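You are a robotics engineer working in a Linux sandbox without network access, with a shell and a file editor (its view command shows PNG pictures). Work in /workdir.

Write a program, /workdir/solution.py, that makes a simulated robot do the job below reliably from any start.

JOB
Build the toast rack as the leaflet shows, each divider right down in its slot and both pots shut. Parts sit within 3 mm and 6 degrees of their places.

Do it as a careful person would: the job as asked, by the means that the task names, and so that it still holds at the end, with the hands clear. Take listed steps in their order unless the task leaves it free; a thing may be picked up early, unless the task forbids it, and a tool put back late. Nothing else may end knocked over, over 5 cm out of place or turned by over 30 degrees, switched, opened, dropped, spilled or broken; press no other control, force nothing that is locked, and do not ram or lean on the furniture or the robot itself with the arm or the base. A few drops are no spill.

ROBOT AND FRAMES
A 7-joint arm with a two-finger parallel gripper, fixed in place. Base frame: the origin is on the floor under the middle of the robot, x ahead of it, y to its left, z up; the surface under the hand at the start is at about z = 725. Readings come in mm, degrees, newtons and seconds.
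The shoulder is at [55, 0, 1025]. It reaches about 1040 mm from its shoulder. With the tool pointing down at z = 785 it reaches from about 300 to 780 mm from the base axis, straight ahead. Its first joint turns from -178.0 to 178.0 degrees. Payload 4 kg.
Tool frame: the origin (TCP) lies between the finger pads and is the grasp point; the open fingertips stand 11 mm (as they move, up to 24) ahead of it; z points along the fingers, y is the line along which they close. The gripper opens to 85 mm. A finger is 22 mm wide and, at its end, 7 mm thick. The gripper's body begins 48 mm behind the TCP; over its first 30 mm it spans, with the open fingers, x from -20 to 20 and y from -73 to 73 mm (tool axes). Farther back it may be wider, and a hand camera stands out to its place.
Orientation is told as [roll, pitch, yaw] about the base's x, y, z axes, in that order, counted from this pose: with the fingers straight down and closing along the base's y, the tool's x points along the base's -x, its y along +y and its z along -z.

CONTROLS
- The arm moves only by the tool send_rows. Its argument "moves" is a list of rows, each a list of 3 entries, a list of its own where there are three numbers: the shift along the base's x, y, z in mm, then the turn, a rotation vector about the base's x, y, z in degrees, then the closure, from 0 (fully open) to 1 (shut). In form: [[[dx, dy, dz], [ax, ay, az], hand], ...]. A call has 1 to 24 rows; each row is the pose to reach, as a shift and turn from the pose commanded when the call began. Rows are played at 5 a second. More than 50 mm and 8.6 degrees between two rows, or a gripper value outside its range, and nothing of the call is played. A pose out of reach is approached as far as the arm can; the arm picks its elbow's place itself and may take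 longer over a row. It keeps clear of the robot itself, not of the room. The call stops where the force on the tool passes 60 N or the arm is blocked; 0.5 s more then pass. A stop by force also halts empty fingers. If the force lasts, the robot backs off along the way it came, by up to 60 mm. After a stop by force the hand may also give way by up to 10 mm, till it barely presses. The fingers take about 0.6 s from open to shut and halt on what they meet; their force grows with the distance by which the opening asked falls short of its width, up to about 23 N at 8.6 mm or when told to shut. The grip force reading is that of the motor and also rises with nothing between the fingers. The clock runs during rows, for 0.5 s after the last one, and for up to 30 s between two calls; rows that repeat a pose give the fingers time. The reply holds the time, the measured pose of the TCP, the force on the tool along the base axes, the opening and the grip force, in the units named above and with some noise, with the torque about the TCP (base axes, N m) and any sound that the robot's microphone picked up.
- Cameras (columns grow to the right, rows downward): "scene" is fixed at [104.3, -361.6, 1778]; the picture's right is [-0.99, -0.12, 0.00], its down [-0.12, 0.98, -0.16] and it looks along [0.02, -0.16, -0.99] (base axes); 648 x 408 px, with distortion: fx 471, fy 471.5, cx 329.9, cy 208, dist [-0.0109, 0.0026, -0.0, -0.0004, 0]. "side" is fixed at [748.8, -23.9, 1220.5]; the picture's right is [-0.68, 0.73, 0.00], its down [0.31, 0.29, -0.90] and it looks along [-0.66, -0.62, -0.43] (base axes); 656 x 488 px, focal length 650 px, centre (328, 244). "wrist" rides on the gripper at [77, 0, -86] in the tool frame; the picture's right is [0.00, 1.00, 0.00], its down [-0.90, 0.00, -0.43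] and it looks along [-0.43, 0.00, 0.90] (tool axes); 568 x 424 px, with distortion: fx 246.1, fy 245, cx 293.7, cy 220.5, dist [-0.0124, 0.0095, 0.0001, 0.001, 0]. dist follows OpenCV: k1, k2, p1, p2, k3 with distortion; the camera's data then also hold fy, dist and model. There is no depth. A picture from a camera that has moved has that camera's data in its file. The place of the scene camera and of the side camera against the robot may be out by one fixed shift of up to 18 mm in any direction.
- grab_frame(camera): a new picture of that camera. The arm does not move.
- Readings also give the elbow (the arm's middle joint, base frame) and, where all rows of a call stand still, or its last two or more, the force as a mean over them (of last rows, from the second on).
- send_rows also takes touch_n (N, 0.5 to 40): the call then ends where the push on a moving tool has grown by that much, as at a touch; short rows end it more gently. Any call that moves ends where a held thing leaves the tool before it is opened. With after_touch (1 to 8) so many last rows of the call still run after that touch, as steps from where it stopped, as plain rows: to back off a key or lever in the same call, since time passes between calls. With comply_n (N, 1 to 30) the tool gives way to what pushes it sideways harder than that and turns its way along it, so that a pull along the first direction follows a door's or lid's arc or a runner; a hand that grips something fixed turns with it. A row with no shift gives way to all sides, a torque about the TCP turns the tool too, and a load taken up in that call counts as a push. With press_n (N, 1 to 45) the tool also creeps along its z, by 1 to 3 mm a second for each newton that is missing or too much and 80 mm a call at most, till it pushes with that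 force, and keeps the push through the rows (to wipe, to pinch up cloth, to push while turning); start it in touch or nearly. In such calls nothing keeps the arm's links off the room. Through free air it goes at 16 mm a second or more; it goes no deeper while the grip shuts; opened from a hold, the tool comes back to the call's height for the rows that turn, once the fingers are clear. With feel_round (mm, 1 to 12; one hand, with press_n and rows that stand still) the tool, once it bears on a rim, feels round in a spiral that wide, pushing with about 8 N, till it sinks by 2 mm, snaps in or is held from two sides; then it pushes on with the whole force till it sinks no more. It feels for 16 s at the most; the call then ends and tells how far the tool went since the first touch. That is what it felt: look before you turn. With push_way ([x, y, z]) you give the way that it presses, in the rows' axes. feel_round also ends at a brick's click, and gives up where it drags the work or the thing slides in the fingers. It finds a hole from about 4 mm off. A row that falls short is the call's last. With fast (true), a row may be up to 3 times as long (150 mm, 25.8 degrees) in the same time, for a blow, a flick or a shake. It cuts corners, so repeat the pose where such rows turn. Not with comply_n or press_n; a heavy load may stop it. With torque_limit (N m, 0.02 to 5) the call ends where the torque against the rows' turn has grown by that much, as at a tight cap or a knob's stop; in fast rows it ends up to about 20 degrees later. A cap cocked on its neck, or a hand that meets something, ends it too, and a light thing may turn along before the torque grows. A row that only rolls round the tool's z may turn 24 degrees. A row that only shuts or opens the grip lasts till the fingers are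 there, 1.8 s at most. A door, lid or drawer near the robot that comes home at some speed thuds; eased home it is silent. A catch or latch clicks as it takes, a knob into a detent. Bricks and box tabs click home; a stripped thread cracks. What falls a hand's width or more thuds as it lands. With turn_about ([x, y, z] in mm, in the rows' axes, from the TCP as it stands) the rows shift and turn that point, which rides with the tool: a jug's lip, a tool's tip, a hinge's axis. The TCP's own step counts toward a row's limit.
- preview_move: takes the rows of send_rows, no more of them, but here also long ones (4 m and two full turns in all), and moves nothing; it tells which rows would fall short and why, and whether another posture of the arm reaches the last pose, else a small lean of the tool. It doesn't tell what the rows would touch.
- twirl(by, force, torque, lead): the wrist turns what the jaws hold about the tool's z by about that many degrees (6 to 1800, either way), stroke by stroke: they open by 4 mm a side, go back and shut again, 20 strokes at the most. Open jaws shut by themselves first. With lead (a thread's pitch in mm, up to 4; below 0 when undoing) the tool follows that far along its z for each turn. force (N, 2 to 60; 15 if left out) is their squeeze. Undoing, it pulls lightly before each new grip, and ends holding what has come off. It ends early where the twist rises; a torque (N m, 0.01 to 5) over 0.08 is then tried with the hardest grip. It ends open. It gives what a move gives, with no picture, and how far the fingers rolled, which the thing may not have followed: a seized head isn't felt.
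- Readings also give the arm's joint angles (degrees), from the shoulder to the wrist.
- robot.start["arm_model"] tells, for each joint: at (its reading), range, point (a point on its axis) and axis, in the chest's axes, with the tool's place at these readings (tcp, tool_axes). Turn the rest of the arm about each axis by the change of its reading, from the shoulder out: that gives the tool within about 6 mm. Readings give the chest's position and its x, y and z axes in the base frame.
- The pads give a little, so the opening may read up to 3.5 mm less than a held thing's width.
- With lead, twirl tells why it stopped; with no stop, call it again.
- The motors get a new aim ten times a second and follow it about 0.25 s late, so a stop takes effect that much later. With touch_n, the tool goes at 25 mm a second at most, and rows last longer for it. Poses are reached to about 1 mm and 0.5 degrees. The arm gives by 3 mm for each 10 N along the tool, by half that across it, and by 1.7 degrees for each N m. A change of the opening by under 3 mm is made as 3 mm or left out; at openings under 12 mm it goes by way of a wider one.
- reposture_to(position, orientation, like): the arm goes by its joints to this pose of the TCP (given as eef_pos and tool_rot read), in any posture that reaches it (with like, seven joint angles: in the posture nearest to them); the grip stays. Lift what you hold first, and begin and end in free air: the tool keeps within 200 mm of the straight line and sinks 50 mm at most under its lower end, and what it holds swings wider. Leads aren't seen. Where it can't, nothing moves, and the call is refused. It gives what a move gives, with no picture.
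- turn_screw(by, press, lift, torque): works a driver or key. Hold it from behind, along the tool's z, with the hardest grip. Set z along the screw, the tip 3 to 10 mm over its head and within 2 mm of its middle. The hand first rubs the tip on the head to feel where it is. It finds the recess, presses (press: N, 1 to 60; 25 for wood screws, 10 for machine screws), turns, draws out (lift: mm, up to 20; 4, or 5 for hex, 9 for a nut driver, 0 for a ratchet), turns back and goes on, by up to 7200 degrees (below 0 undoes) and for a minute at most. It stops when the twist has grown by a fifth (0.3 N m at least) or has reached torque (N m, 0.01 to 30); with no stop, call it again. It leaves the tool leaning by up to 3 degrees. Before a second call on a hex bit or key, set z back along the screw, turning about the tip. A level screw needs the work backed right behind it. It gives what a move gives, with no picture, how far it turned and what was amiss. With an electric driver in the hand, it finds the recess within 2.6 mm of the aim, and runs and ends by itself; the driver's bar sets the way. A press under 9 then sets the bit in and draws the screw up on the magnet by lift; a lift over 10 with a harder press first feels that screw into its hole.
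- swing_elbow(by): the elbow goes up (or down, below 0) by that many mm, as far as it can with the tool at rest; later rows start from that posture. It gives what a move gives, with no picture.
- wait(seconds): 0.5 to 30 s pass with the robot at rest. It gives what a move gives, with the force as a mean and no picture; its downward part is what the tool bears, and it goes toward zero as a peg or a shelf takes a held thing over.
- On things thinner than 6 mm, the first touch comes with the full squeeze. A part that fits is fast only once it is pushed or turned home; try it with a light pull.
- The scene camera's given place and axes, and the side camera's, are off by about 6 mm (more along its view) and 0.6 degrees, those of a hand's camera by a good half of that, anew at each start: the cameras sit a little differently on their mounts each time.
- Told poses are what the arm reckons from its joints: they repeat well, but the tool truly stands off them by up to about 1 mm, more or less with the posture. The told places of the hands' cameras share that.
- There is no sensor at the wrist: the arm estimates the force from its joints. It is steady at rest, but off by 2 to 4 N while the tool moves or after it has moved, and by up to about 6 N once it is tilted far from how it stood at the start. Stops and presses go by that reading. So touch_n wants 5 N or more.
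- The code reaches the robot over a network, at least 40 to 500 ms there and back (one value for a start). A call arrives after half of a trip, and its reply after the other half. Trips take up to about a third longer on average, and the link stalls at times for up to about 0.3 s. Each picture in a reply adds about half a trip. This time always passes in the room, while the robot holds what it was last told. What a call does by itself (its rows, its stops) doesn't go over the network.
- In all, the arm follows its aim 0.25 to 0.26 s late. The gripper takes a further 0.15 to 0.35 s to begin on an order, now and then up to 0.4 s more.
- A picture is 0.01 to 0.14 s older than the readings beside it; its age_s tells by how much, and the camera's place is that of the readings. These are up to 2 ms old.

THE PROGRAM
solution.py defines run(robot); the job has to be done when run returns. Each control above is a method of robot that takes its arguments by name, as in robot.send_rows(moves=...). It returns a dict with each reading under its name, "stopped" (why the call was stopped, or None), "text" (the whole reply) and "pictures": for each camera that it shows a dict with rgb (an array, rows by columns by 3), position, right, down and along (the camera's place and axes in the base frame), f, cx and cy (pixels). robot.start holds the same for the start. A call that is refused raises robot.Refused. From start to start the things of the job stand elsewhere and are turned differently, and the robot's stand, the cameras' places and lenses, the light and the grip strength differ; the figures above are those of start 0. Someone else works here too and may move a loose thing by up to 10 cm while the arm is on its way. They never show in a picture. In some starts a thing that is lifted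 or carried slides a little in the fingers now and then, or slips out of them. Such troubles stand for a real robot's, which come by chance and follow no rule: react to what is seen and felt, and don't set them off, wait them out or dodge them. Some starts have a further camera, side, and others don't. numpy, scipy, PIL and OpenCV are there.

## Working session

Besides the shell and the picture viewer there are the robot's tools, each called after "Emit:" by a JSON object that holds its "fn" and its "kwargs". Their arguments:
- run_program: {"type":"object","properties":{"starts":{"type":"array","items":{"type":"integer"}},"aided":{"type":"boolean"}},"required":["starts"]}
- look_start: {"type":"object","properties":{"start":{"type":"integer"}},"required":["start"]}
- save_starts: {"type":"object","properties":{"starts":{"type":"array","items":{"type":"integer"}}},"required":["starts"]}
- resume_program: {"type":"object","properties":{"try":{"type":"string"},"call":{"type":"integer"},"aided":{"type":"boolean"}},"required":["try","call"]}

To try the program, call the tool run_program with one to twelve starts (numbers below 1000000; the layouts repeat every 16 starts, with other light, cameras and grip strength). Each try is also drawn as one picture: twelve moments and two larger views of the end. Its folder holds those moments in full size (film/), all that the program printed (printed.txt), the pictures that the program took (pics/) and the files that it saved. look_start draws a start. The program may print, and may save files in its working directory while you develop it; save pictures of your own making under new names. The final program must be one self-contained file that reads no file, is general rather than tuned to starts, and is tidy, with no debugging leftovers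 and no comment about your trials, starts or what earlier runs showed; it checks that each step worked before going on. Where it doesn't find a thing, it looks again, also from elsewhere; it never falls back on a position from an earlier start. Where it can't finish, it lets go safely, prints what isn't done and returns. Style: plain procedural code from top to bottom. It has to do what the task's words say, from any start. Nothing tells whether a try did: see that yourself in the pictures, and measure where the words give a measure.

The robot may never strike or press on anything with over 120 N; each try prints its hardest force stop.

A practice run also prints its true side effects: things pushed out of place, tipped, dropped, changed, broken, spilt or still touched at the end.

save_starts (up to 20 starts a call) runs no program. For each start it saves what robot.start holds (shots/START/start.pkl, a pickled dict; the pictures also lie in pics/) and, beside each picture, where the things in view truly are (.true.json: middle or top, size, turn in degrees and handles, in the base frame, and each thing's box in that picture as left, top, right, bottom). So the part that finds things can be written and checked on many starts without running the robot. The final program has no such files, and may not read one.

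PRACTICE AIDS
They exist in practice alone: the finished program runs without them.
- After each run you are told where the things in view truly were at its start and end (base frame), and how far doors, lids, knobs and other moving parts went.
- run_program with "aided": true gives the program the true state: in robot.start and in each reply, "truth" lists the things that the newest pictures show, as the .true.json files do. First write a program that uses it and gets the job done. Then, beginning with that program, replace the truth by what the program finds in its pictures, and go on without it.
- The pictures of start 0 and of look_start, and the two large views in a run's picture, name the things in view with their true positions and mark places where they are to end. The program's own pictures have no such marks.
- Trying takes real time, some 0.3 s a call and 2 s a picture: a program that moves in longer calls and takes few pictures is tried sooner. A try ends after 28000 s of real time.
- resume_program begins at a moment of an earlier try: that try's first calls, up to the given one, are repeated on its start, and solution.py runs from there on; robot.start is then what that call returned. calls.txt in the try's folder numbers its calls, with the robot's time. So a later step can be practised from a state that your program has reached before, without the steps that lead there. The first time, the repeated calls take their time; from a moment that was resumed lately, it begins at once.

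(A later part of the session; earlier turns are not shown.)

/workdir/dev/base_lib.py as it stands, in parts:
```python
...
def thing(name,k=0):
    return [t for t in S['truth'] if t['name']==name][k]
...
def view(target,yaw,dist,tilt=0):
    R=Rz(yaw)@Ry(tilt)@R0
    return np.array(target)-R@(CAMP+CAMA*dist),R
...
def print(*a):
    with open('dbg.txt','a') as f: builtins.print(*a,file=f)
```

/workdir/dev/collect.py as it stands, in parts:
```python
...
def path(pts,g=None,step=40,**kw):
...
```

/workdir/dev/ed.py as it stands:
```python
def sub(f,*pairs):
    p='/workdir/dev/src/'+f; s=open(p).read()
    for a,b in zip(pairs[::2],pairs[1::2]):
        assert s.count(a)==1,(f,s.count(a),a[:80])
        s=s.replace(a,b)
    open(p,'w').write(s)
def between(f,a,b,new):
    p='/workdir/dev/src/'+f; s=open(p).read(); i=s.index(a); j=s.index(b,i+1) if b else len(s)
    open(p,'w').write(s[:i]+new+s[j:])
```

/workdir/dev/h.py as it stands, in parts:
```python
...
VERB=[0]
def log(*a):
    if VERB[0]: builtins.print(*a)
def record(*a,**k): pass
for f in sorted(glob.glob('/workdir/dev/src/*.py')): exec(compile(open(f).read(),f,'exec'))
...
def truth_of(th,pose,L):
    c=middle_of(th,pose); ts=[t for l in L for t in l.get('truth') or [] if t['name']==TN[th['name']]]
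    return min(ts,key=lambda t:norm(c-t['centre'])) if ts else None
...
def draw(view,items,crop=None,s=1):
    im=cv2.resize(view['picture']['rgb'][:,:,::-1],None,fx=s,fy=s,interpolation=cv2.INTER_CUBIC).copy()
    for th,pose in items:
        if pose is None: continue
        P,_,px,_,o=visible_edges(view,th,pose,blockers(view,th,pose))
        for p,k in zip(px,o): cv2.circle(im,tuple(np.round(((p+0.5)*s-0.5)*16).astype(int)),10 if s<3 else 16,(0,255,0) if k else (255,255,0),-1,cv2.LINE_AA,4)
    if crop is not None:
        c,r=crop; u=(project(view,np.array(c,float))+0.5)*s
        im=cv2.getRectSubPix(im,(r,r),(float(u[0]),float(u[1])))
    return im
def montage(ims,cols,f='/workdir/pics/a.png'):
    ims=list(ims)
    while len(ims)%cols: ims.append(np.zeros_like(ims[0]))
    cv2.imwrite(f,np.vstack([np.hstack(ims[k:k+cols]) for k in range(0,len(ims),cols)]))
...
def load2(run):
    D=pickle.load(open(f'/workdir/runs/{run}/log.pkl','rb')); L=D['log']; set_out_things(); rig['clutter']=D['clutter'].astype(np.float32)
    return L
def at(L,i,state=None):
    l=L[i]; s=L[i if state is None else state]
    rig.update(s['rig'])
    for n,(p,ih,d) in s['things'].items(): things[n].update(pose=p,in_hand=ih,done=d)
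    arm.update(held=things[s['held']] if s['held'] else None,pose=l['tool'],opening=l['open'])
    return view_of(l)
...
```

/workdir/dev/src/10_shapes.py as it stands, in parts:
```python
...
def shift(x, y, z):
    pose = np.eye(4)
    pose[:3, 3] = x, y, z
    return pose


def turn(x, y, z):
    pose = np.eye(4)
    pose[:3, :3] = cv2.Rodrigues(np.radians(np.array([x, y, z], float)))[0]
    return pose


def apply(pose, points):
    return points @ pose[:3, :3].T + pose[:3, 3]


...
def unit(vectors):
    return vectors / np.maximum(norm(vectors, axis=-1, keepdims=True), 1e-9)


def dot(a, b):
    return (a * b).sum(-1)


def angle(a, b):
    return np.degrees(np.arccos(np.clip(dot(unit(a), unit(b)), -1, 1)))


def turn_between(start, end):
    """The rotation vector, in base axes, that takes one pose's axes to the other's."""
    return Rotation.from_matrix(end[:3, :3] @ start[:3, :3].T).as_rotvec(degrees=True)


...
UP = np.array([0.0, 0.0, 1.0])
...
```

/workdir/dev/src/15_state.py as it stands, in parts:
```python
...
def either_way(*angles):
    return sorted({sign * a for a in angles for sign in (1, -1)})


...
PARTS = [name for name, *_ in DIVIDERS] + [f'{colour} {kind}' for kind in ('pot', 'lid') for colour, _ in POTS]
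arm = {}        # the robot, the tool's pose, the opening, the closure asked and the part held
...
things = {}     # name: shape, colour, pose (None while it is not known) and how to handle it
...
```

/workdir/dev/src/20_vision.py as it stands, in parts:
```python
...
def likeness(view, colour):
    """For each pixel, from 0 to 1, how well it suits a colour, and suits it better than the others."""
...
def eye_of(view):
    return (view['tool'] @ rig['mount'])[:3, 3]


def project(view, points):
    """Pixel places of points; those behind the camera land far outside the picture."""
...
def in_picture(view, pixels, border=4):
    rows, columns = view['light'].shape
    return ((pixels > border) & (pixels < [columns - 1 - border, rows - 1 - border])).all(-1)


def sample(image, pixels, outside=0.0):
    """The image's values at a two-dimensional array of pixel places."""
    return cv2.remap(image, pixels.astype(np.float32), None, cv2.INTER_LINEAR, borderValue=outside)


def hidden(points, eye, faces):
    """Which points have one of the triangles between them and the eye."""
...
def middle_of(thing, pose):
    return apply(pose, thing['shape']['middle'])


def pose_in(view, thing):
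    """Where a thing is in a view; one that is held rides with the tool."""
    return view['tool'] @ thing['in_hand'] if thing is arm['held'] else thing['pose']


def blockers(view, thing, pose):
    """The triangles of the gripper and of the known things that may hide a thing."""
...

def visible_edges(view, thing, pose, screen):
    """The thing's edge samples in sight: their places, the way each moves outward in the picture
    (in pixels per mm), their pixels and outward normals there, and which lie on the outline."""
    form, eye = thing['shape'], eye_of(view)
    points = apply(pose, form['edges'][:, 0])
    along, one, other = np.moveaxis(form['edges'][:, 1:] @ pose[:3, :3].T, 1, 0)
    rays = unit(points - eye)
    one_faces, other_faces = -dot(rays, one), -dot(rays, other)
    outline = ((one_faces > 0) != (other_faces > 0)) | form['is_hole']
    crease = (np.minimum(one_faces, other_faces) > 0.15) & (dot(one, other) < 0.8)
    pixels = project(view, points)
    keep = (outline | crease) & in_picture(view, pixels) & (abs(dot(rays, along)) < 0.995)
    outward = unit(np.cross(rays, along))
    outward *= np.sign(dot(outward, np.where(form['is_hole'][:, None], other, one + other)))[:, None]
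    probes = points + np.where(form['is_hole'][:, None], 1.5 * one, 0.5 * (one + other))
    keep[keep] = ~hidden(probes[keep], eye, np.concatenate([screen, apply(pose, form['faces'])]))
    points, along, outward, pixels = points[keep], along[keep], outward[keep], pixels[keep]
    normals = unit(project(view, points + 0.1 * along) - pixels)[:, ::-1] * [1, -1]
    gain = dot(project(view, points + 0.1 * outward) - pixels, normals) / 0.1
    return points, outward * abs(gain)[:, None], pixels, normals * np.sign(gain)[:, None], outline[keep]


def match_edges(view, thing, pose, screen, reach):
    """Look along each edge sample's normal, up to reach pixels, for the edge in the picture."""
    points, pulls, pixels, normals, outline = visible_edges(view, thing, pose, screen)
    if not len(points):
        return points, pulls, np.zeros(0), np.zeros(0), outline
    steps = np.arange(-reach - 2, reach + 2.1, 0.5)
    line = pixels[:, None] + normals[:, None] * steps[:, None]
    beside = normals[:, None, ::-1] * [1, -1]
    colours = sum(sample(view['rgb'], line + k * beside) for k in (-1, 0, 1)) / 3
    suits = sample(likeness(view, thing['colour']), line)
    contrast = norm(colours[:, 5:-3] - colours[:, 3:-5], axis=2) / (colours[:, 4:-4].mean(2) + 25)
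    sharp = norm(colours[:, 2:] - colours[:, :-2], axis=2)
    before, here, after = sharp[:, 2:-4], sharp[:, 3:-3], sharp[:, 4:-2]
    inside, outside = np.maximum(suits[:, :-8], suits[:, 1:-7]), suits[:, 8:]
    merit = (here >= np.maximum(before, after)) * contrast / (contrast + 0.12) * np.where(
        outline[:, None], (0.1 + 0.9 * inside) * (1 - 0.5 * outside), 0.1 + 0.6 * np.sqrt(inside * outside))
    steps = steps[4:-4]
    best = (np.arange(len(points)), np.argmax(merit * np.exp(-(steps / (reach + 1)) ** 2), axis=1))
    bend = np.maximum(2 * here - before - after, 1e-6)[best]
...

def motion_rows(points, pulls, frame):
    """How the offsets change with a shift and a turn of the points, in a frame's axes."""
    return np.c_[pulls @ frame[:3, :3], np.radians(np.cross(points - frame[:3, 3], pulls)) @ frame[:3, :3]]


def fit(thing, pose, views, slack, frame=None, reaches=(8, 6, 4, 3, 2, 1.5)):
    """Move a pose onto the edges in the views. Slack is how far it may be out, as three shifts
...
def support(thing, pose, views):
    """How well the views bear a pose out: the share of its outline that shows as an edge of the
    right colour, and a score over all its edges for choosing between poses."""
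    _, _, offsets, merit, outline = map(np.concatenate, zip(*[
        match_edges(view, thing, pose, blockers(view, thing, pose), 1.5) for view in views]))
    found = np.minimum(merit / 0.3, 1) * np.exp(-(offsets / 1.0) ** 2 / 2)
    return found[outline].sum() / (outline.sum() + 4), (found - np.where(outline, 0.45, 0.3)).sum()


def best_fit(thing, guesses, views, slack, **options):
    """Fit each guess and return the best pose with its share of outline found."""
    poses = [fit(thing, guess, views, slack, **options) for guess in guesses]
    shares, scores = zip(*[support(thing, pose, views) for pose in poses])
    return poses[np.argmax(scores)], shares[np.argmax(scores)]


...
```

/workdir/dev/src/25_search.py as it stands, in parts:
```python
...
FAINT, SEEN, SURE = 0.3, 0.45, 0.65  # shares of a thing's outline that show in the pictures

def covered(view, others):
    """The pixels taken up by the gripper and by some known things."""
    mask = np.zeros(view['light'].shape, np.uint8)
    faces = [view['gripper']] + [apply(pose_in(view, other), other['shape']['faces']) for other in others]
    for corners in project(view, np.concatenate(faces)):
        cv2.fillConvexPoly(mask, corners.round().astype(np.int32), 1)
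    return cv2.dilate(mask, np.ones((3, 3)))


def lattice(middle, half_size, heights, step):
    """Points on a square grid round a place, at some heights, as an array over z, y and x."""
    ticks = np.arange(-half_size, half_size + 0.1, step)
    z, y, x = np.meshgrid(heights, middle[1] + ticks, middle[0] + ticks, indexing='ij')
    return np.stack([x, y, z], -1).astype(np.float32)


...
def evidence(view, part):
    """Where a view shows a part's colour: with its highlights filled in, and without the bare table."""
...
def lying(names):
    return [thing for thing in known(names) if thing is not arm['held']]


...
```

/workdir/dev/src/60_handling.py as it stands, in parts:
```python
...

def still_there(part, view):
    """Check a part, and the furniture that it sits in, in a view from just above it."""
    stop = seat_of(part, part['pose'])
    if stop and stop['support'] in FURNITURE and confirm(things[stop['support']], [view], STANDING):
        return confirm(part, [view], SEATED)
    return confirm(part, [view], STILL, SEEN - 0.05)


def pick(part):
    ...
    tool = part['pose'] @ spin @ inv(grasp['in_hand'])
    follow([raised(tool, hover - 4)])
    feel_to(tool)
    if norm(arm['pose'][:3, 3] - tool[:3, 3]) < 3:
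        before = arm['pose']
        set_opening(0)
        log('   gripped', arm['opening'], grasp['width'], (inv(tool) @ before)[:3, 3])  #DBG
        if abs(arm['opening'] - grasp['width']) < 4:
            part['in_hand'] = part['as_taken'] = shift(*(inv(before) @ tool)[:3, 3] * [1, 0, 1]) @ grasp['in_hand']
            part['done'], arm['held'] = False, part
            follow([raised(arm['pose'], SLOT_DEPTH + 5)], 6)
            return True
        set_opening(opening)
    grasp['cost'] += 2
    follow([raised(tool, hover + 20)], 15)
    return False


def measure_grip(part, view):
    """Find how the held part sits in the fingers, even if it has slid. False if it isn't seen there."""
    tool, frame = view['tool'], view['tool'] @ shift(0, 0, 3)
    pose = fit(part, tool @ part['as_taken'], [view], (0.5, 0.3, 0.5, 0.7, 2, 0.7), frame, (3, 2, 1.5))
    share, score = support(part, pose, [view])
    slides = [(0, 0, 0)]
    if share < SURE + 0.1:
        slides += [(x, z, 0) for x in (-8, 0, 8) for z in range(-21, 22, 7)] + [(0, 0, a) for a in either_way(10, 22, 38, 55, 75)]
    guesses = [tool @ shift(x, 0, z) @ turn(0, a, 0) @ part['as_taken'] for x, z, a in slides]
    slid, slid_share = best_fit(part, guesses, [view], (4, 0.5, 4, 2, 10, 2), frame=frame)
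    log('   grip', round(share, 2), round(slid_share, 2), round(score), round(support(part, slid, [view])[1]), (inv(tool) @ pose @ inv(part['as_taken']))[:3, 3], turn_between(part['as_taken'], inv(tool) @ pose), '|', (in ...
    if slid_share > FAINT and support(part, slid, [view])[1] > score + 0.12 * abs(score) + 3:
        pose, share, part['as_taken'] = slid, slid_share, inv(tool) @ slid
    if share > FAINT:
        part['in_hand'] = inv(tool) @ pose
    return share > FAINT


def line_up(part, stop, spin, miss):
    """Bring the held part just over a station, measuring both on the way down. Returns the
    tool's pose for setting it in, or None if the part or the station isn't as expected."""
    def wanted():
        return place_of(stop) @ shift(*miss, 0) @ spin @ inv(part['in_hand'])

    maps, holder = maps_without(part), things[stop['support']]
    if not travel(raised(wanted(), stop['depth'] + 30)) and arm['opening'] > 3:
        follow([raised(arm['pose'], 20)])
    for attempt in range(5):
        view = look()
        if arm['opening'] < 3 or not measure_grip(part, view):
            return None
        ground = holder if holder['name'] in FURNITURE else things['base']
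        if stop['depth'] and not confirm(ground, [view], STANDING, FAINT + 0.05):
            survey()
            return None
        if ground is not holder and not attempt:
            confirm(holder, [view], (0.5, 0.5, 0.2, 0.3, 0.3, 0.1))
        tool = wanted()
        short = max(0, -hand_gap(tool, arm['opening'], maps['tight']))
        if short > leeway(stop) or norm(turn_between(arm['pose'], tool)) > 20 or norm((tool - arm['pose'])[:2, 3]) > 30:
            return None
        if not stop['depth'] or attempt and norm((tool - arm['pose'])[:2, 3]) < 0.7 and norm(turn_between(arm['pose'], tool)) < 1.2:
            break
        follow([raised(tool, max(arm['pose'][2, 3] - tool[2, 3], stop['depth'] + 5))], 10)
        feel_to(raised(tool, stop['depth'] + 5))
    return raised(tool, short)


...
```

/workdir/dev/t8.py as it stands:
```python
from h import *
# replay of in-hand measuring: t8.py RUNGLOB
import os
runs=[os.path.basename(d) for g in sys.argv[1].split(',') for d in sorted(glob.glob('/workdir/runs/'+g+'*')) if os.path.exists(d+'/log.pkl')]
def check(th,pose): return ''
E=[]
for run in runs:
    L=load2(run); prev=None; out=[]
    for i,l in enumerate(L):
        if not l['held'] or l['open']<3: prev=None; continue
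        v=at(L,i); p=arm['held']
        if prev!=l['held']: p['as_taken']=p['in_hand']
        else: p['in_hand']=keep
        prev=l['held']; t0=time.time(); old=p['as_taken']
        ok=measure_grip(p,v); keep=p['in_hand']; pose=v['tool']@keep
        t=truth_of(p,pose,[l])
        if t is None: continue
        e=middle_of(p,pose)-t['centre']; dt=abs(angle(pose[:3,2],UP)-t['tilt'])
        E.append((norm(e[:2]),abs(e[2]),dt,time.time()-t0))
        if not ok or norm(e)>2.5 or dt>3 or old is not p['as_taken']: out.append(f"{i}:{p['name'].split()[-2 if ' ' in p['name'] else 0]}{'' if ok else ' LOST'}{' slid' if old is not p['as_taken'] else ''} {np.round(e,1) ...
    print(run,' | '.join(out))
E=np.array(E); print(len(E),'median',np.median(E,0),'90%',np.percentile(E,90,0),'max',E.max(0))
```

View /workdir/pics/a.png

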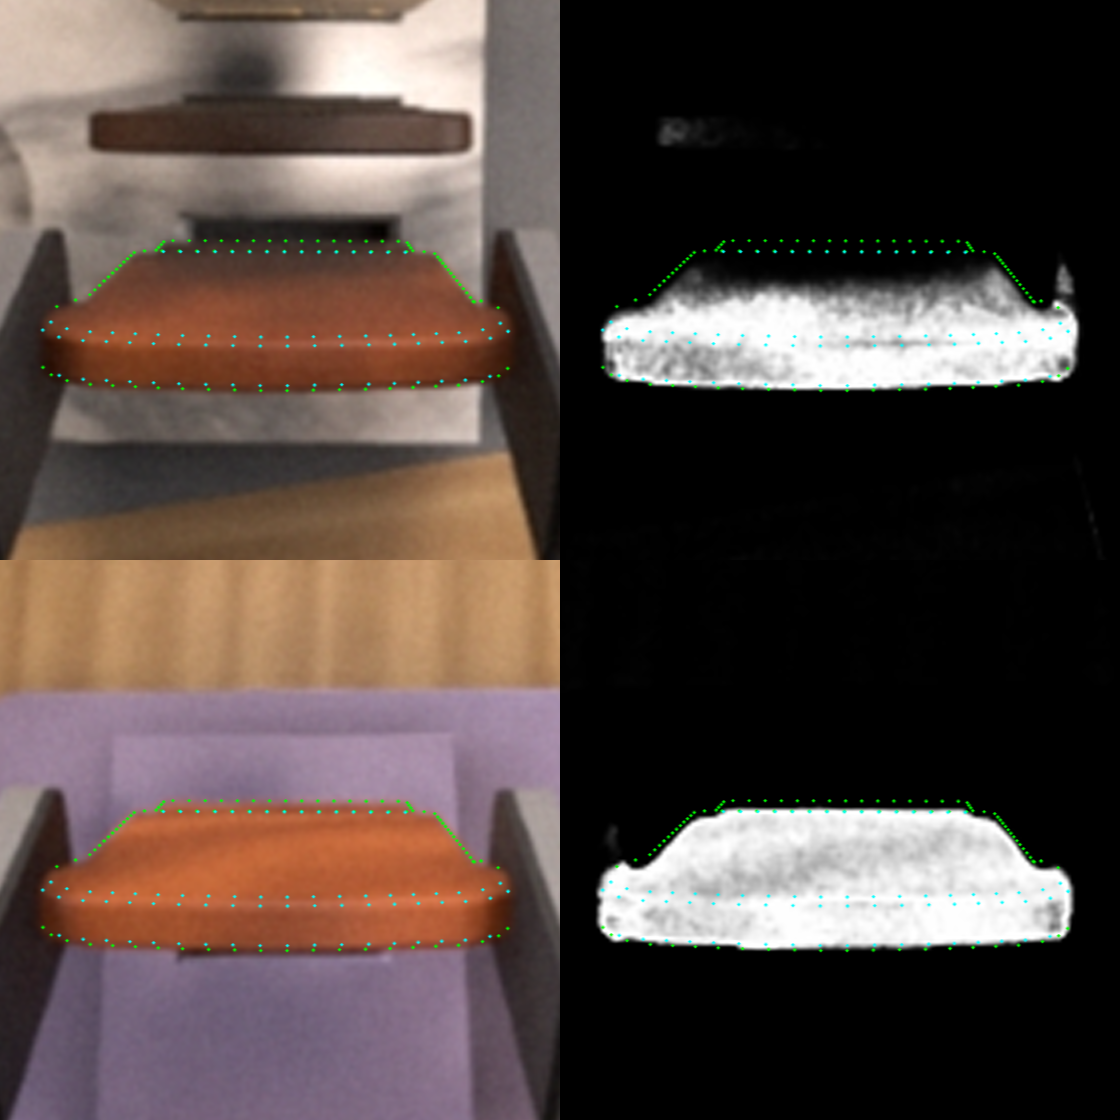

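```bash
cd /workdir/dev; cat ed.py; sed -i 's/^def record(\*a,\*\*k): pass/def record(*a,**k): pass\ndef check(*a): return ""/' h.py; sed -i '/^def check/d' t8.py; time python t8.py 011,013
```

```text
def sub(f,*pairs):
    p='/workdir/dev/src/'+f; s=open(p).read()
    for a,b in zip(pairs[::2],pairs[1::2]):
        assert s.count(a)==1,(f,s.count(a),a[:80])
        s=s.replace(a,b)
    open(p,'w').write(s)
def between(f,a,b,new):
    p='/workdir/dev/src/'+f; s=open(p).read(); i=s.index(a); j=s.index(b,i+1) if b else len(s)
    open(p,'w').write(s[:i]+new+s[j:])
011_start3 25:tall slid [-0.1  9.6 -0.7] 13 | 26:tall [ 0.2 10.2 -1.3] 12 | 27:tall [ 0.2 10.1 -1.3] 12 | 28:tall slid [  8.8   1.4 -20.3] 7 | 29:tall [  7.7   2.6 -20.1] 10 | 30:tall [  8.5   2.5 -19.1] 5 | 44:tall slid [ 0.4 -0.2 -2.2] 2 | 45:tall [-0.2 -0.3 -2.6] 0 | 49:medium slid [-0.3 -0.6 -1.2] 1 | 59:medium slid [-0.2  1.4 -0.5] 0 | 63:medium slid [-0.1 10.2  4.3] 17 | 64:medium slid [  0.3  15.1 -10.2] 16 | 65:medium slid [ 18.2   0.8 -27. ] 7 | 66:medium slid [ 17.1   0.6 -16.1] 16 | 67:medium slid [  1.7  34.6 -17.7] 14 | 68:medium [  1.8  35.2 -17.7] 13 | 69:medium [ 1.2 39.3  0.4] 41 | 70:medium [ 1.2 39.3  0.4] 41 | 71:medium slid [ -0.5 -27.6   9.1] 47 | 72:medium slid [ 0.9 -0.7 -2.8] 1 | 108:red slid [-2.2  0.9 -2.6] 1
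011_start7 27:medium slid [-4.9  8.2  5.9] 20 | 28:medium slid [-7.5 12.7 -7.4] 19 | 29:medium slid [-0.5 -0.7 -0.1] 1 | 39:medium slid [ 1.2 -0.9  0.2] 1 | 48:low slid [ 0.4 -0.4  0.4] 0
013_start0 33:medium slid [1.6 9.  2.8] 19 | 34:medium slid [  2.4  13.9 -11.6] 17 | 35:medium slid [  9.7  -1.1 -29.6] 16 | 36:medium [ 11.   -1.1 -29.8] 17 | 92:red slid [-2.4  1.9 -3.8] 0 | 93:red [-2.5  1.  -3.2] 1
013_start1 19:tall slid [ 0.6  0.8 -1.8] 2 | 41:low slid [ 0. -0.  0.] 0
013_start11 18:tall slid [-0.2 -0.3 -1.3] 1 | 95:medium slid [ 0.3 -0.6 -0. ] 2
013_start2 27:medium slid [-0.2  0.4 -1.1] 1
013_start4 
013_start5 23:medium slid [-0.7  0.1 -0.8] 2 | 24:medium [-0.3  0.3 -1.4] 4
267 median [0.85 0.59 0.55 0.14] 90% [1.96 1.88 1.77 1.11] max [39.31 29.85 47.27  1.54]
real	2m33.334s
user	2m59.724s
sys	0m0.915s
```

```bash
cd /workdir/dev; python - <<'E'
from ed import *
between('25_search.py','def covered(','def lattice(','''def silhouette(view, faces):
    mask = np.zeros(view['light'].shape, np.uint8)
    for corners in project(view, faces):
        cv2.fillConvexPoly(mask, corners.round().astype(np.int32), 1)
    return mask


def covered(view, others):
    """The pixels taken up by the gripper and by some known things."""
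    faces = [view['gripper']] + [apply(pose_in(view, other), other['shape']['faces']) for other in others]
    return cv2.dilate(silhouette(view, np.concatenate(faces)), np.ones((3, 3)))


''')
between('60_handling.py','def measure_grip(','def line_up(','''def measure_grip(part, view):
    """Find how the held part sits in the fingers, even if it has slid. False if it isn't seen there."""
    tool, frame = view['tool'], view['tool'] @ shift(0, 0, 3)
    worth = (evidence(view, part) - 0.3) * (1 - covered(view, [])) / 60

    def judged(pose):
        share, score = support(part, pose, [view])
        return pose, share, score + (worth * silhouette(view, apply(pose, part['shape']['faces']))).sum()

    pose, share, score = judged(fit(part, tool @ part['as_taken'], [view], GRIPPED, frame, (3, 2, 1.5)))
    slides = SLIDES if share < SURE + 0.1 else [np.eye(4)]
    slid = max((judged(fit(part, tool @ slide @ part['as_taken'], [view], SLIDING, frame)) for slide in slides),
               key=lambda find: find[2])
    log('   grip', round(share, 2), round(slid[1], 2), round(score), round(slid[2]), (inv(tool) @ pose @ inv(part['as_taken']))[:3, 3], turn_between(part['as_taken'], inv(tool) @ pose), '|', (inv(tool) @ slid[0] @ inv(part['as_taken']))[:3, 3], turn_between(part['as_taken'], inv(tool) @ slid[0]), check(part, pose), check(part, slid[0]))  #DBG
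    if slid[1] > FAINT and slid[2] > score + 0.07 * abs(score) + 3:
        pose, share, part['as_taken'] = slid[0], slid[1], inv(tool) @ slid[0]
    if share > FAINT:
        part['in_hand'] = inv(tool) @ pose
    return share > FAINT


''')
sub('60_handling.py','def still_there(','''GRIPPED = (0.5, 0.3, 0.5, 0.7, 2, 0.7)  # slack of a part that sits in the fingers as it was taken
SLIDING = (4, 0.5, 4, 2, 10, 2)         # slack of a part that has slid between the pads
SLIDES = ([shift(x, 0, z) for x in (-8, 0, 8) for z in range(-21, 22, 7)]
          + [turn(0, a, 0) for a in either_way(10, 22, 38, 55, 75)])


def still_there(''')
E
time python t8.py 011,013
```

```text
011_start3 25:tall slid [-0.1  9.6 -0.7] 13 | 26:tall [ 0.2 10.2 -1.3] 12 | 27:tall [ 0.2 10.1 -1.3] 12 | 28:tall slid [  8.8   1.4 -20.3] 7 | 29:tall [  7.7   2.6 -20.1] 10 | 30:tall [  8.5   2.5 -19.1] 5 | 49:medium slid [-0.3 -0.6 -1.2] 1 | 59:medium slid [-0.2  1.4 -0.5] 0 | 65:medium slid [ 1.   0.8 -0.9] 0 | 67:medium slid [-0.3  0.7 -1.1] 1
011_start7 27:medium slid [-4.9  8.2  5.9] 20 | 28:medium slid [-7.5 12.7 -7.4] 19 | 29:medium slid [-0.5 -0.7 -0.1] 1 | 40:medium slid [ 1.1 -0.8  0.1] 0 | 48:low slid [ 0.4 -0.4  0.4] 0
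013_start0 33:medium slid [1.6 9.  2.8] 19 | 34:medium slid [  2.4  13.9 -11.6] 17 | 35:medium slid [-0.2  0.3 -1.1] 1 | 92:red slid [-2.4  1.9 -3.8] 0 | 93:red [-2.5  1.  -3.2] 1
013_start1 19:tall slid [ 0.6  0.8 -1.8] 2 | 41:low slid [ 0. -0.  0.] 0
013_start11 81:tall slid [ 3.6 14.4  2. ] 18
013_start2 19:tall slid [-12.5   6.7   3.2] 21 | 27:medium slid [-0.2  0.4 -1.1] 1
013_start4 
013_start5 
267 median [0.85 0.57 0.51 0.15] 90% [1.66 1.47 1.13 1.21] max [14.86 20.29 20.89  1.8 ]
real	2m41.177s
user	3m8.380s
sys	0m1.096s
```

```bash
cd /workdir/dev; cat > z2.py <<'E'
from h import *
VERB[0]=1
ims=[]
for run,i in [(a.split(':')[0],int(a.split(':')[1])) for a in sys.argv[1:]]:
    L=load2(run); j=i
    while L[j-1]['held']==L[i]['held']: j-=1
    v=at(L,i,j); p=arm['held']; p['as_taken']=p['in_hand']; c=(apply(v['tool'],np.array([0,0,20.])),420)
    ims.append(draw(v,[(p,v['tool']@p['in_hand'])],c,3))
    measure_grip(p,v)
    ims.append(draw(v,[(p,v['tool']@p['in_hand'])],c,3))
    v2=dict(v,picture=dict(v['picture'],rgb=np.repeat((evidence(v,p)*255).astype(np.uint8)[...,None],3,2)))
    ims.append(draw(v2,[],c,3)); ims.append(draw(v,[],c,3))
montage(ims,4)
E
python z2.py 013_start0:33 011_start3:25 011_start7:27 013_start2:19 013_start11:81
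```

```text
   grip 0.51 0.74 37 43 [-0.21  0.04 -0.16] [ 0.    0.09 -0.14] | [ 0.96  0.   -2.17] [  0.78 -18.42   0.16]  
   grip 0.22 0.83 -13 58 [-0.2   0.01 -0.26] [ 0.05  0.03 -0.05] | [-2.35  0.01 -0.22] [ -0.44 -17.56  -0.36]  
   grip 0.43 0.64 19 37 [-0.01  0.2   0.11] [-0.38 -0.09 -0.35] | [ 0.39  0.04 -3.81] [  0.29 -21.19   0.17]  
   grip 0.62 0.43 1 8 [-0.19 -0.02 -0.17] [ 0.22 -0.21 -0.02] | [-1.27  0.2  -0.34] [ -1.14 -20.86  -1.17]  
   grip 0.52 0.42 -5 8 [-0.09  0.05 -0.1 ] [ 0.01  0.19 -0.06] | [-1.25 -0.09  0.12] [  0.24 -19.49  -0.09]  
```

View /workdir/pics/a.png

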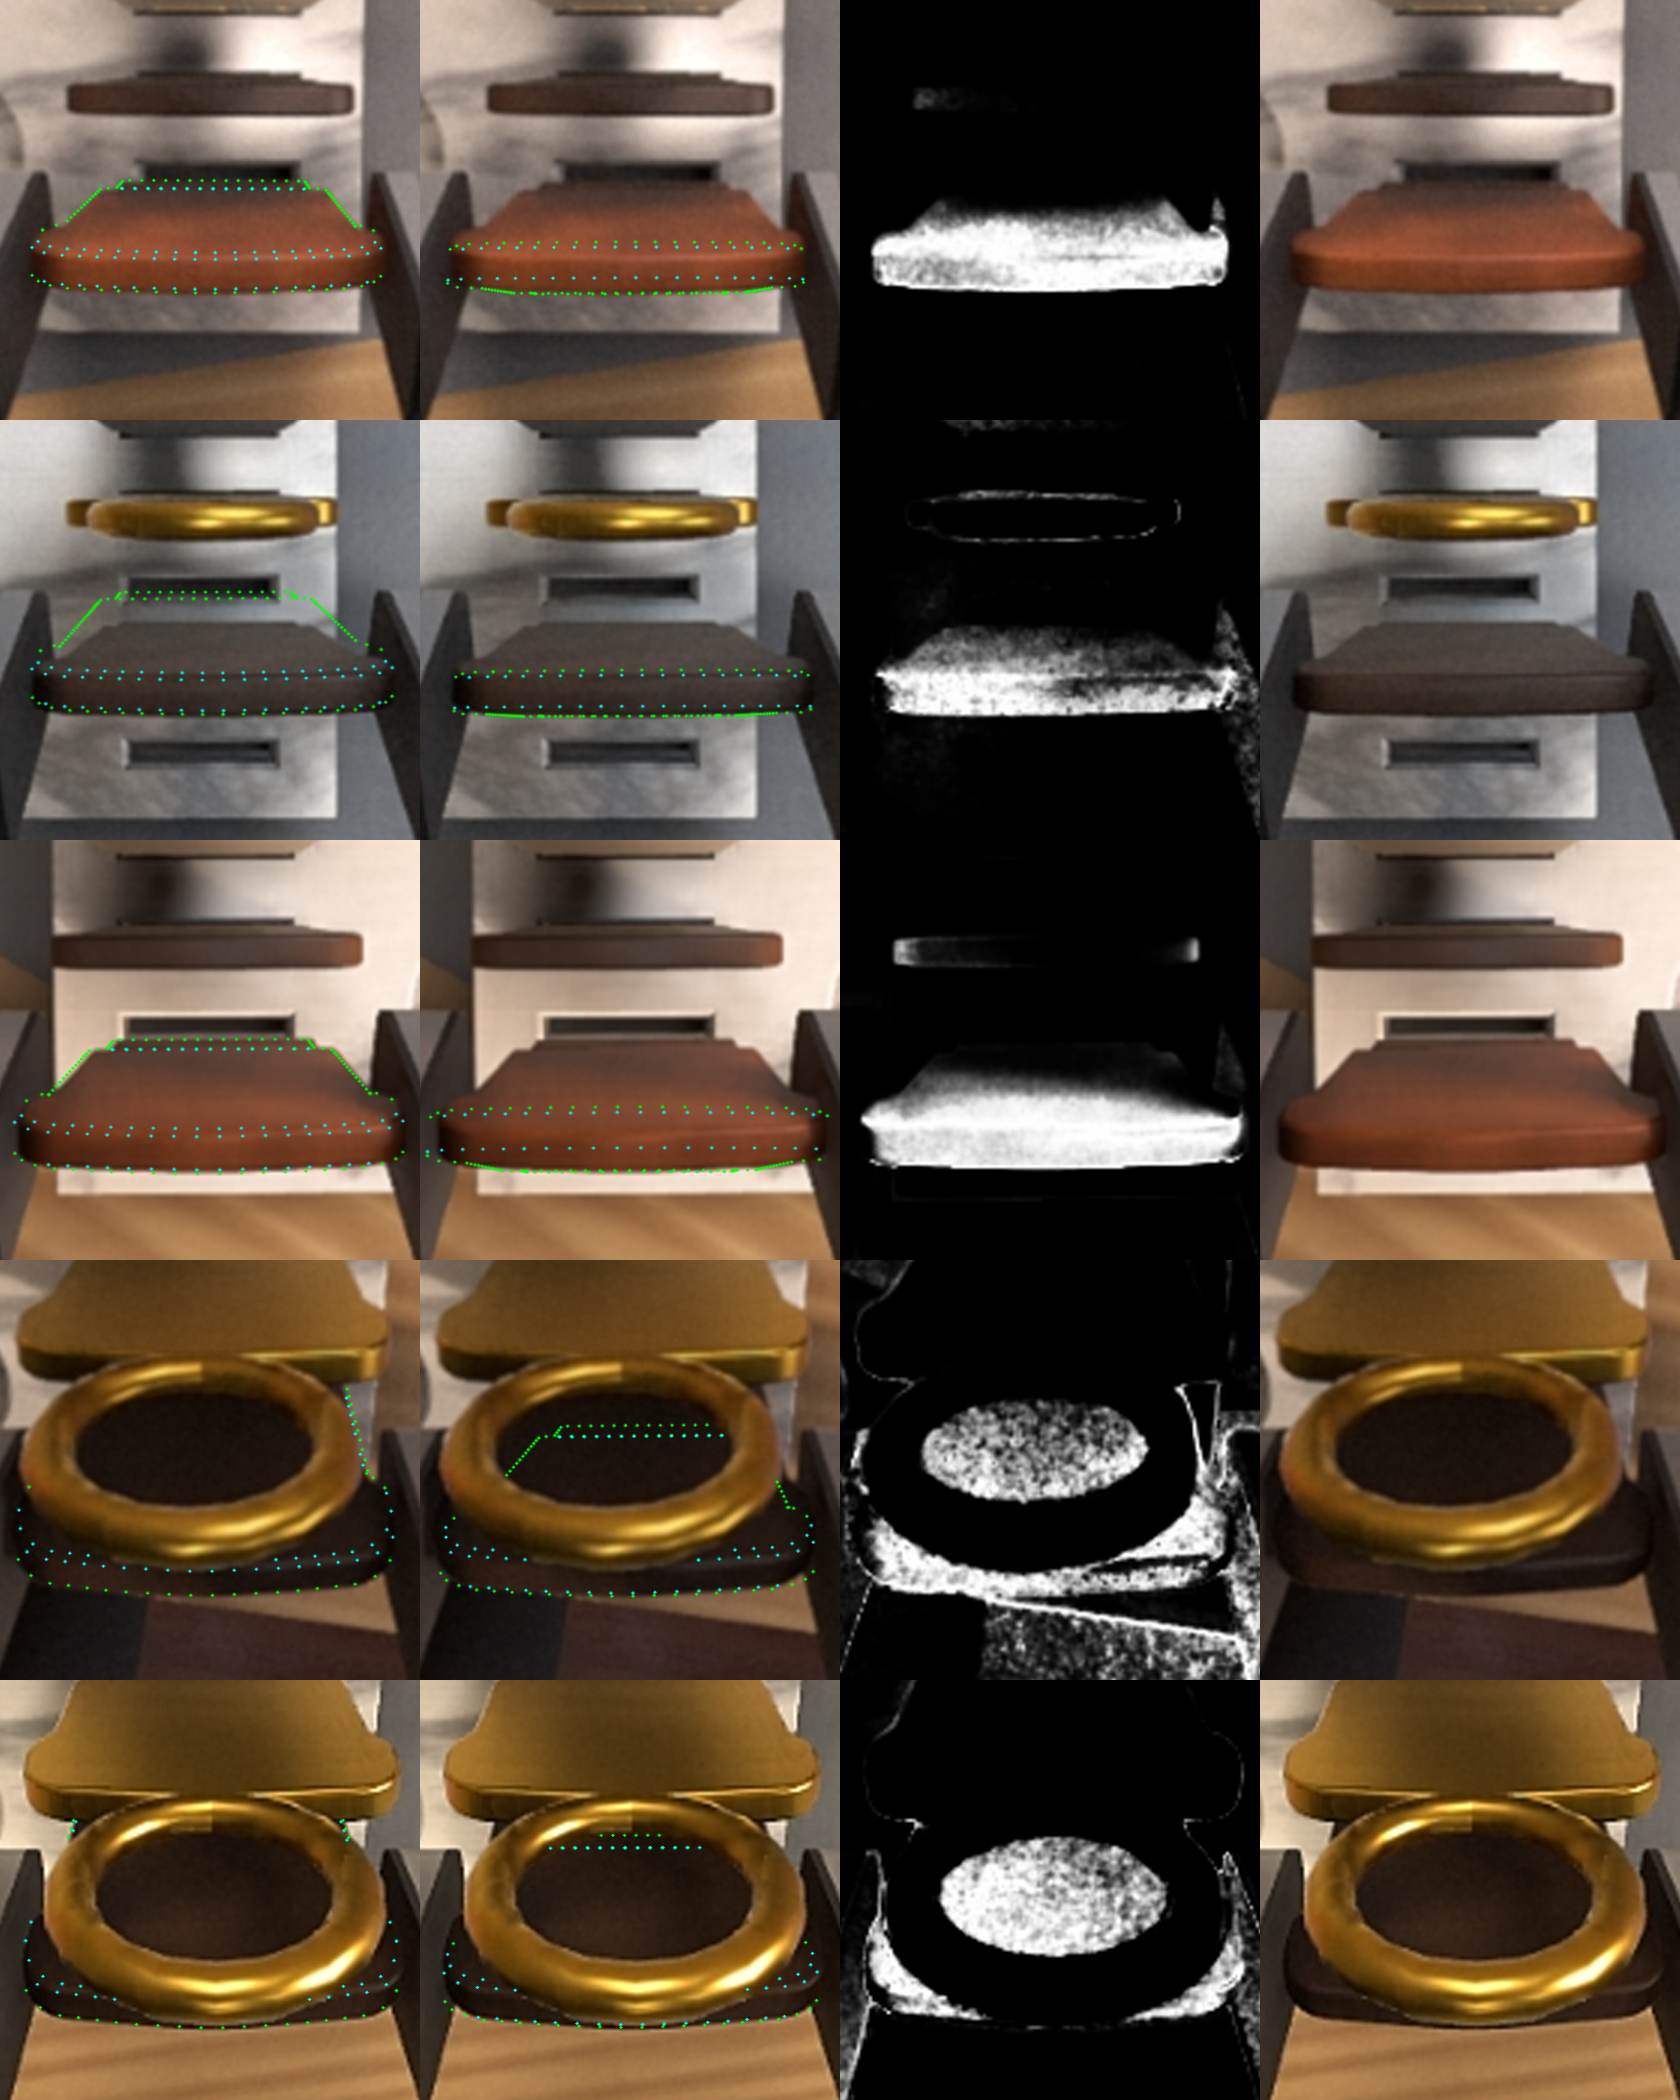

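```bash
cd /workdir/dev; python - <<'E'
from ed import *
between('20_vision.py','def visible_edges(','def motion_rows(','''def visible_edges(view, thing, pose, screen):
    """The thing's edge samples in sight: their places, the way each moves outward in the picture (in
    pixels per mm), their pixels and outward normals there, the part of their length that is not
    foreshortened, and which lie on the outline."""
    form, eye = thing['shape'], eye_of(view)
    points = apply(pose, form['edges'][:, 0])
    along, one, other = np.moveaxis(form['edges'][:, 1:] @ pose[:3, :3].T, 1, 0)
    rays = unit(points - eye)
    one_faces, other_faces = -dot(rays, one), -dot(rays, other)
    outline = ((one_faces > 0) != (other_faces > 0)) | form['is_hole']
    crease = (np.minimum(one_faces, other_faces) > 0.15) & (dot(one, other) < 0.8)
    pixels, outward = project(view, points), np.cross(rays, along)
    lengths = norm(outward, axis=1)
    keep = (outline | crease) & in_picture(view, pixels) & (lengths > 0.1)
    outward = unit(outward * dot(outward, np.where(form['is_hole'][:, None], other, one + other))[:, None])
    probes = points + np.where(form['is_hole'][:, None], 1.5 * one, 0.5 * (one + other))
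    keep[keep] = ~hidden(probes[keep], eye, np.concatenate([screen, apply(pose, form['faces'])]))
    points, along, outward, pixels = points[keep], along[keep], outward[keep], pixels[keep]
    normals = unit(project(view, points + 0.1 * along) - pixels)[:, ::-1] * [1, -1]
    gain = dot(project(view, points + 0.1 * outward) - pixels, normals)[:, None] / 0.1
    return points, outward * abs(gain), pixels, normals * np.sign(gain), lengths[keep], outline[keep]


def match_edges(view, thing, pose, screen, reach):
    """Look along each edge sample's normal, up to reach pixels, for the edge in the picture."""
    points, pulls, pixels, normals, lengths, outline = visible_edges(view, thing, pose, screen)
    if not len(points):
        return points, pulls, lengths, lengths, lengths, outline
    steps = np.arange(-reach - 2, reach + 2.1, 0.5)
    line = pixels[:, None] + normals[:, None] * steps[:, None]
    beside = normals[:, None, ::-1] * [1, -1]
    colours = sum(sample(view['rgb'], line + k * beside) for k in (-1, 0, 1)) / 3
    suits = sample(likeness(view, thing['colour']), line)
    contrast = norm(colours[:, 5:-3] - colours[:, 3:-5], axis=2) / (colours[:, 4:-4].mean(2) + 25)
    sharp = norm(colours[:, 2:] - colours[:, :-2], axis=2)
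    before, here, after = sharp[:, 2:-4], sharp[:, 3:-3], sharp[:, 4:-2]
    inside, outside = np.maximum(suits[:, :-8], suits[:, 1:-7]), suits[:, 8:]
    merit = (here >= np.maximum(before, after)) * contrast / (contrast + 0.12) * np.where(
        outline[:, None], (0.1 + 0.9 * inside) * (1 - 0.5 * outside), 0.1 + 0.6 * np.sqrt(inside * outside))
    steps = steps[4:-4]
    best = (np.arange(len(points)), np.argmax(merit * np.exp(-(steps / (reach + 1)) ** 2), axis=1))
    bend = np.maximum(2 * here - before - after, 1e-6)[best]
    offsets = steps[best[1]] + np.clip((after - before)[best] / bend / 4, -0.25, 0.25)
    return points, pulls, offsets, merit[best], lengths, outline


def edge_equations(view, thing, pose, screen, reach):
    """Weighted rows that tie a small shift and turn of the thing to the offsets of its edges."""
    points, pulls, offsets, merit, lengths, outline = match_edges(view, thing, pose, screen, reach)
    weights = np.sqrt(merit * lengths * (outline | (reach <= 4)) / (1 + (offsets / (0.4 * reach)) ** 2))
    return points, pulls * weights[:, None], offsets * weights


''')
between('20_vision.py','    _, _, offsets, merit, outline = map','def best_fit(','''    _, _, offsets, merit, lengths, outline = map(np.concatenate, zip(*[
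        match_edges(view, thing, pose, blockers(view, thing, pose), 1.5) for view in views]))
    found = np.minimum(merit / 0.3, 1) * np.exp(-offsets ** 2 / 2)
    share = found @ (lengths * outline) / (lengths @ outline + 3)
    return share, (found - np.where(outline, 0.45, 0.3)) @ lengths


''')
sub('60_handling.py',"(1 - covered(view, [])) / 60","(1 - covered(view, lying(PARTS))) / 60",
"""    pose, share, score = judged(fit(part, tool @ part['as_taken'], [view], GRIPPED, frame, (3, 2, 1.5)))
    slides = SLIDES if share < SURE + 0.1 else [np.eye(4)]
    slid = max((judged(fit(part, tool @ slide @ part['as_taken'], [view], SLIDING, frame)) for slide in slides),
               key=lambda find: find[2])
""","""    pose, share, score = judged(fit(part, tool @ part['as_slid'], [view], GRIPPED, frame, (3, 2, 1.5)))
    guesses = [part['as_slid'], part['as_taken']]
    if share < SURE + 0.1:
        guesses += [slide @ part['as_taken'] for slide in SLIDES]
    slid = max((judged(fit(part, tool @ guess, [view], SLIDING, frame)) for guess in guesses), key=lambda find: find[2])
""","pose, share, part['as_taken'] = slid[0]","pose, share, part['as_slid'] = slid[0]",
"part['in_hand'] = part['as_taken'] = shift(*(inv(before) @ tool)[:3, 3] * [1, 0, 1]) @ grasp['in_hand']\n            part['done'], arm['held'] = False, part",
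"in_hand = shift(*(inv(before) @ tool)[:3, 3] * [1, 0, 1]) @ grasp['in_hand']\n            part.update(in_hand=in_hand, as_taken=in_hand, as_slid=in_hand, done=False)\n            arm['held'] = part",
"for a in either_way(10, 22, 38, 55, 75)","for a in either_way(5, 10, 16, 24, 38, 55, 75)")
E
sed -i 's/P,_,px,_,o=visible/P,_,px,_,_,o=visible/' h.py
sed -i "s/p\['as_taken'\]=p\['in_hand'\]/p['as_taken']=p['as_slid']=p['in_hand']/; s/old=p\['as_taken'\]/old=p['as_slid']/; s/old is not p\['as_taken'\]/old is not p['as_slid']/g" t8.py z2.py
export OMP_NUM_THREADS=1 OPENBLAS_NUM_THREADS=1; (python t8.py 011 > /tmp/a &  python t8.py 013; wait; cat /tmp/a)
```

```text
013_start0 33:medium slid [ 0.3  5.9 -8.7] 5 | 34:medium [ 0.3  6.2 -8.5] 6 | 35:medium slid [0.4 0.4 0.5] 0
013_start1 19:tall slid [ 0.7  0.9 -2. ] 2 | 41:low slid [-0.  -0.   0.1] 0
013_start11 18:tall slid [-0.2 -0.3 -1.3] 1 | 96:medium slid [ 0.  -0.4 -0.2] 2
013_start2 
013_start4 
013_start5 15:tall slid [-2.3  0.4 -3. ] 2 | 23:medium slid [-0.7  0.1 -0.8] 2 | 24:medium [-0.3  0.3 -1.4] 4
180 median [0.76 0.55 0.48 0.21] 90% [1.56 1.36 0.92 1.43] max [6.16 8.67 5.65 2.06]
011_start3 25:tall slid [ 0.2  9.6 -0.6] 13 | 26:tall [ 0.5 10.2 -1.2] 12 | 27:tall [ 0.5 10.2 -1.2] 12 | 28:tall slid [ 8.5  0.3 -5.2] 8 | 29:tall [ 8.4  1.4 -5. ] 11 | 30:tall [ 8.1  0.9 -4. ] 6 | 44:tall slid [ 0.4 -0.2 -2.3] 2 | 45:tall [-0.2 -0.3 -2.7] 0 | 49:medium slid [-0.3 -0.6 -1.2] 1 | 59:medium slid [-0.2  1.3 -0.5] 0 | 63:medium slid [ 0.2  6.4 -8. ] 2 | 64:medium [ 0.2  6.5 -8.1] 2 | 65:medium slid [ 1.1  0.7 -1.3] 0 | 67:medium slid [-0.   2.3 -2.5] 12 | 68:medium [ 0.   2.8 -2.5] 11 | 69:medium slid [-0.3  1.8 -0.4] 1
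011_start7 10:handle slid [-0.6  0.8 -0.4] 0 | 27:medium slid [-5.   8.4  3.6] 22 | 28:medium [-5.   8.4  3.5] 21 | 29:medium slid [-0.6 -0.6  0.5] 1 | 32:medium slid [-1.2 -0.6 -4.7] 1 | 33:medium [-1.3 -0.  -5.2] 1 | 34:medium [-1.1  0.3 -4.6] 1 | 39:medium slid [ 1.2 -0.9  0.2] 1 | 48:low slid [ 0.4 -0.3  0.5] 0
87 median [1.   0.65 0.7  0.85] 90% [6.42 3.51 6.98 1.24] max [10.19  8.09 21.5   1.64]
```

```bash
cd /workdir/dev; cat > t9.py <<'E'
from h import *
import os
runs=[os.path.basename(d) for g in sys.argv[1].split(',') for d in sorted(glob.glob('/workdir/runs/'+g+'*')) if os.path.exists(d+'/log.pkl')]
for run in runs:
    L=load2(run); prev=None; out=[]
    for i,l in enumerate(L):
        if not l['held'] or l['open']<3: prev=None; continue
        p=things[l['held']]
        if prev!=l['held']: ih=l['things'][l['held']][1]; last=np.zeros(3)
        prev=l['held']; pose=l['tool']@ih
        t=truth_of(p,pose,[l])
        if t is None: continue
        e=(t['centre']-middle_of(p,pose))@l['tool'][:3,:3]
        if norm(e-last)>2: out.append(f"{i}:{p['name']} {np.round(e,1)} g{np.round(-UP@l['tool'][:3,:3],1)} tilt {t['tilt']}:{angle(pose[:3,2],UP):.0f}")
        last=e
    print(run,' | '.join(out))
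E
python t9.py 010,011,013
```

```text
011_start3 25:right tall divider [-2.9 -0.1 -1.8] g[-0.4 -0.   0.9] tilt 5:0 | 49:left medium divider [18.5  0.2 -8.9] g[-0.1  0.   1. ] tilt 59:0 | 59:left medium divider [ 1.1 -0.2 -4.4] g[0.1 0.  1. ] tilt 1:0 | 65:right medium divider [ 2.7 -0.5 -4.5] g[-0.5  0.   0.9] tilt 7:5 | 67:right medium divider [15.   0.3 -4. ] g[-0.4  0.   0.9] tilt 37:1 | 92:right low divider [ 2.1  0.6 -0.8] g[-0.3  0.   1. ] tilt 0:0
011_start7 
013_start0 106:red lid [-0.  -0.3  2.2] g[0. 0. 1.] tilt 1:0
013_start1 19:right tall divider [-0.5 -1.1 -7.4] g[0.1 0.  1. ] tilt 1:0 | 23:left medium divider [ 2.1 -0.  -0.8] g[ 0.1 -0.   1. ] tilt 1:0 | 41:right low divider [-0.9 -0.1 -5.2] g[ 0.3 -0.   1. ] tilt 1:1
013_start11 87:left medium divider [ 2.   0.4 -1.8] g[0.1 0.  1. ] tilt 1:0
013_start2 
013_start4 
013_start5 31:left low divider [ 1.5 -0.5 -1.3] g[ 0.1 -0.   1. ] tilt 0:0
```

```bash
cd /workdir/dev; python - <<'E'
from ed import *
sub('20_vision.py',"""    return points, outward * abs(gain), pixels, normals * np.sign(gain), lengths[keep], outline[keep]
""","""    sheen = np.clip(1 - np.maximum(one_faces, other_faces) / 0.5, 0.1, 0.6)
    return points, outward * abs(gain), pixels, normals * np.sign(gain), lengths[keep], sheen[keep], outline[keep]
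""","points, pulls, pixels, normals, lengths, outline = visible_edges","points, pulls, pixels, normals, lengths, sheen, outline = visible_edges",
"(0.1 + 0.9 * inside) * (1 - 0.5 * outside)","(sheen[:, None] + (1 - sheen[:, None]) * inside) * (1 - 0.5 * outside)")
sub('60_handling.py',"(evidence(view, part) - 0.3)","(evidence(view, part) - 0.12)")
E
sed -i 's/P,_,px,_,_,o=visible/P,_,px,*_,o=visible/' h.py
export OMP_NUM_THREADS=1 OPENBLAS_NUM_THREADS=1; (python t8.py 011 > /tmp/a &  python t8.py 013; wait; cat /tmp/a);  python z2.py 013_start0:33 011_start3:25 011_start3:28 011_start7:27 011_start7:32
```

```text
013_start0 
013_start1 19:tall slid [ 1.1  1.  -2.3] 1 | 41:low slid [-0.  -0.   0.1] 0 | 43:low slid [-0.  -0.5 -0.1] 1
013_start11 18:tall slid [-0.2 -0.3 -1.3] 1 | 96:medium slid [ 0.  -0.4 -0.2] 2
013_start2 
013_start4 
013_start5 
180 median [0.75 0.54 0.47 0.16] 90% [1.55 1.3  0.83 1.26] max [2.06 2.34 1.97 1.9 ]
011_start3 25:tall slid [-0.3  0.5 -0.3] 0 | 29:tall slid [-0.   1.5 -4. ] 0 | 30:tall [-0.3  1.  -3.6] 0 | 49:medium slid [-0.3 -0.6 -1.2] 2 | 59:medium slid [-0.2  1.4 -0.5] 0 | 65:medium slid [ 1.1  0.7 -1.5] 0 | 67:medium slid [-0.   2.3 -2.5] 11 | 68:medium [ 0.   2.8 -2.6] 11 | 69:medium slid [-0.3  1.8 -0.3] 2
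011_start7 10:handle slid [-0.5  0.7 -0.3] 0 | 34:medium slid [-1.   0.3 -4.2] 0 | 39:medium slid [ 1.2 -1.   0.2] 1 | 48:low slid [ 0.4 -0.4  0.4] 0
87 median [0.89 0.56 0.47 0.18] 90% [1.61 1.5  1.29 1.51] max [ 2.8   4.18 11.49  1.8 ]
   grip 0.86 0.86 66 66 [-0.21  0.02 -0.16] [ 0.01  0.07 -0.16] | [-0.38  0.01  0.02] [ 0.06  0.16 -0.26]  
   grip 0.53 0.81 28 49 [-0.19  0.01 -0.27] [ 0.03 -0.01 -0.01] | [-0.68  0.08 -0.69] [-0.15 -4.89 -0.21]  
   grip 0.35 0.82 12 45 [0.11 0.01 0.12] [-0.   -0.02 -0.  ] | [-4.98  0.12  5.47] [-0.28 -4.59 -0.24]  
   grip 0.81 0.72 58 55 [0.01 0.21 0.1 ] [-0.37 -0.07 -0.35] | [-1.44  0.16  2.07] [-0.53  1.7  -0.39]  
   grip 0.69 0.75 91 98 [-0.05  0.19  0.03] [-0.4   0.16 -0.43] | [-3.17  0.18  4.34] [-0.53  2.39 -0.85]  
```

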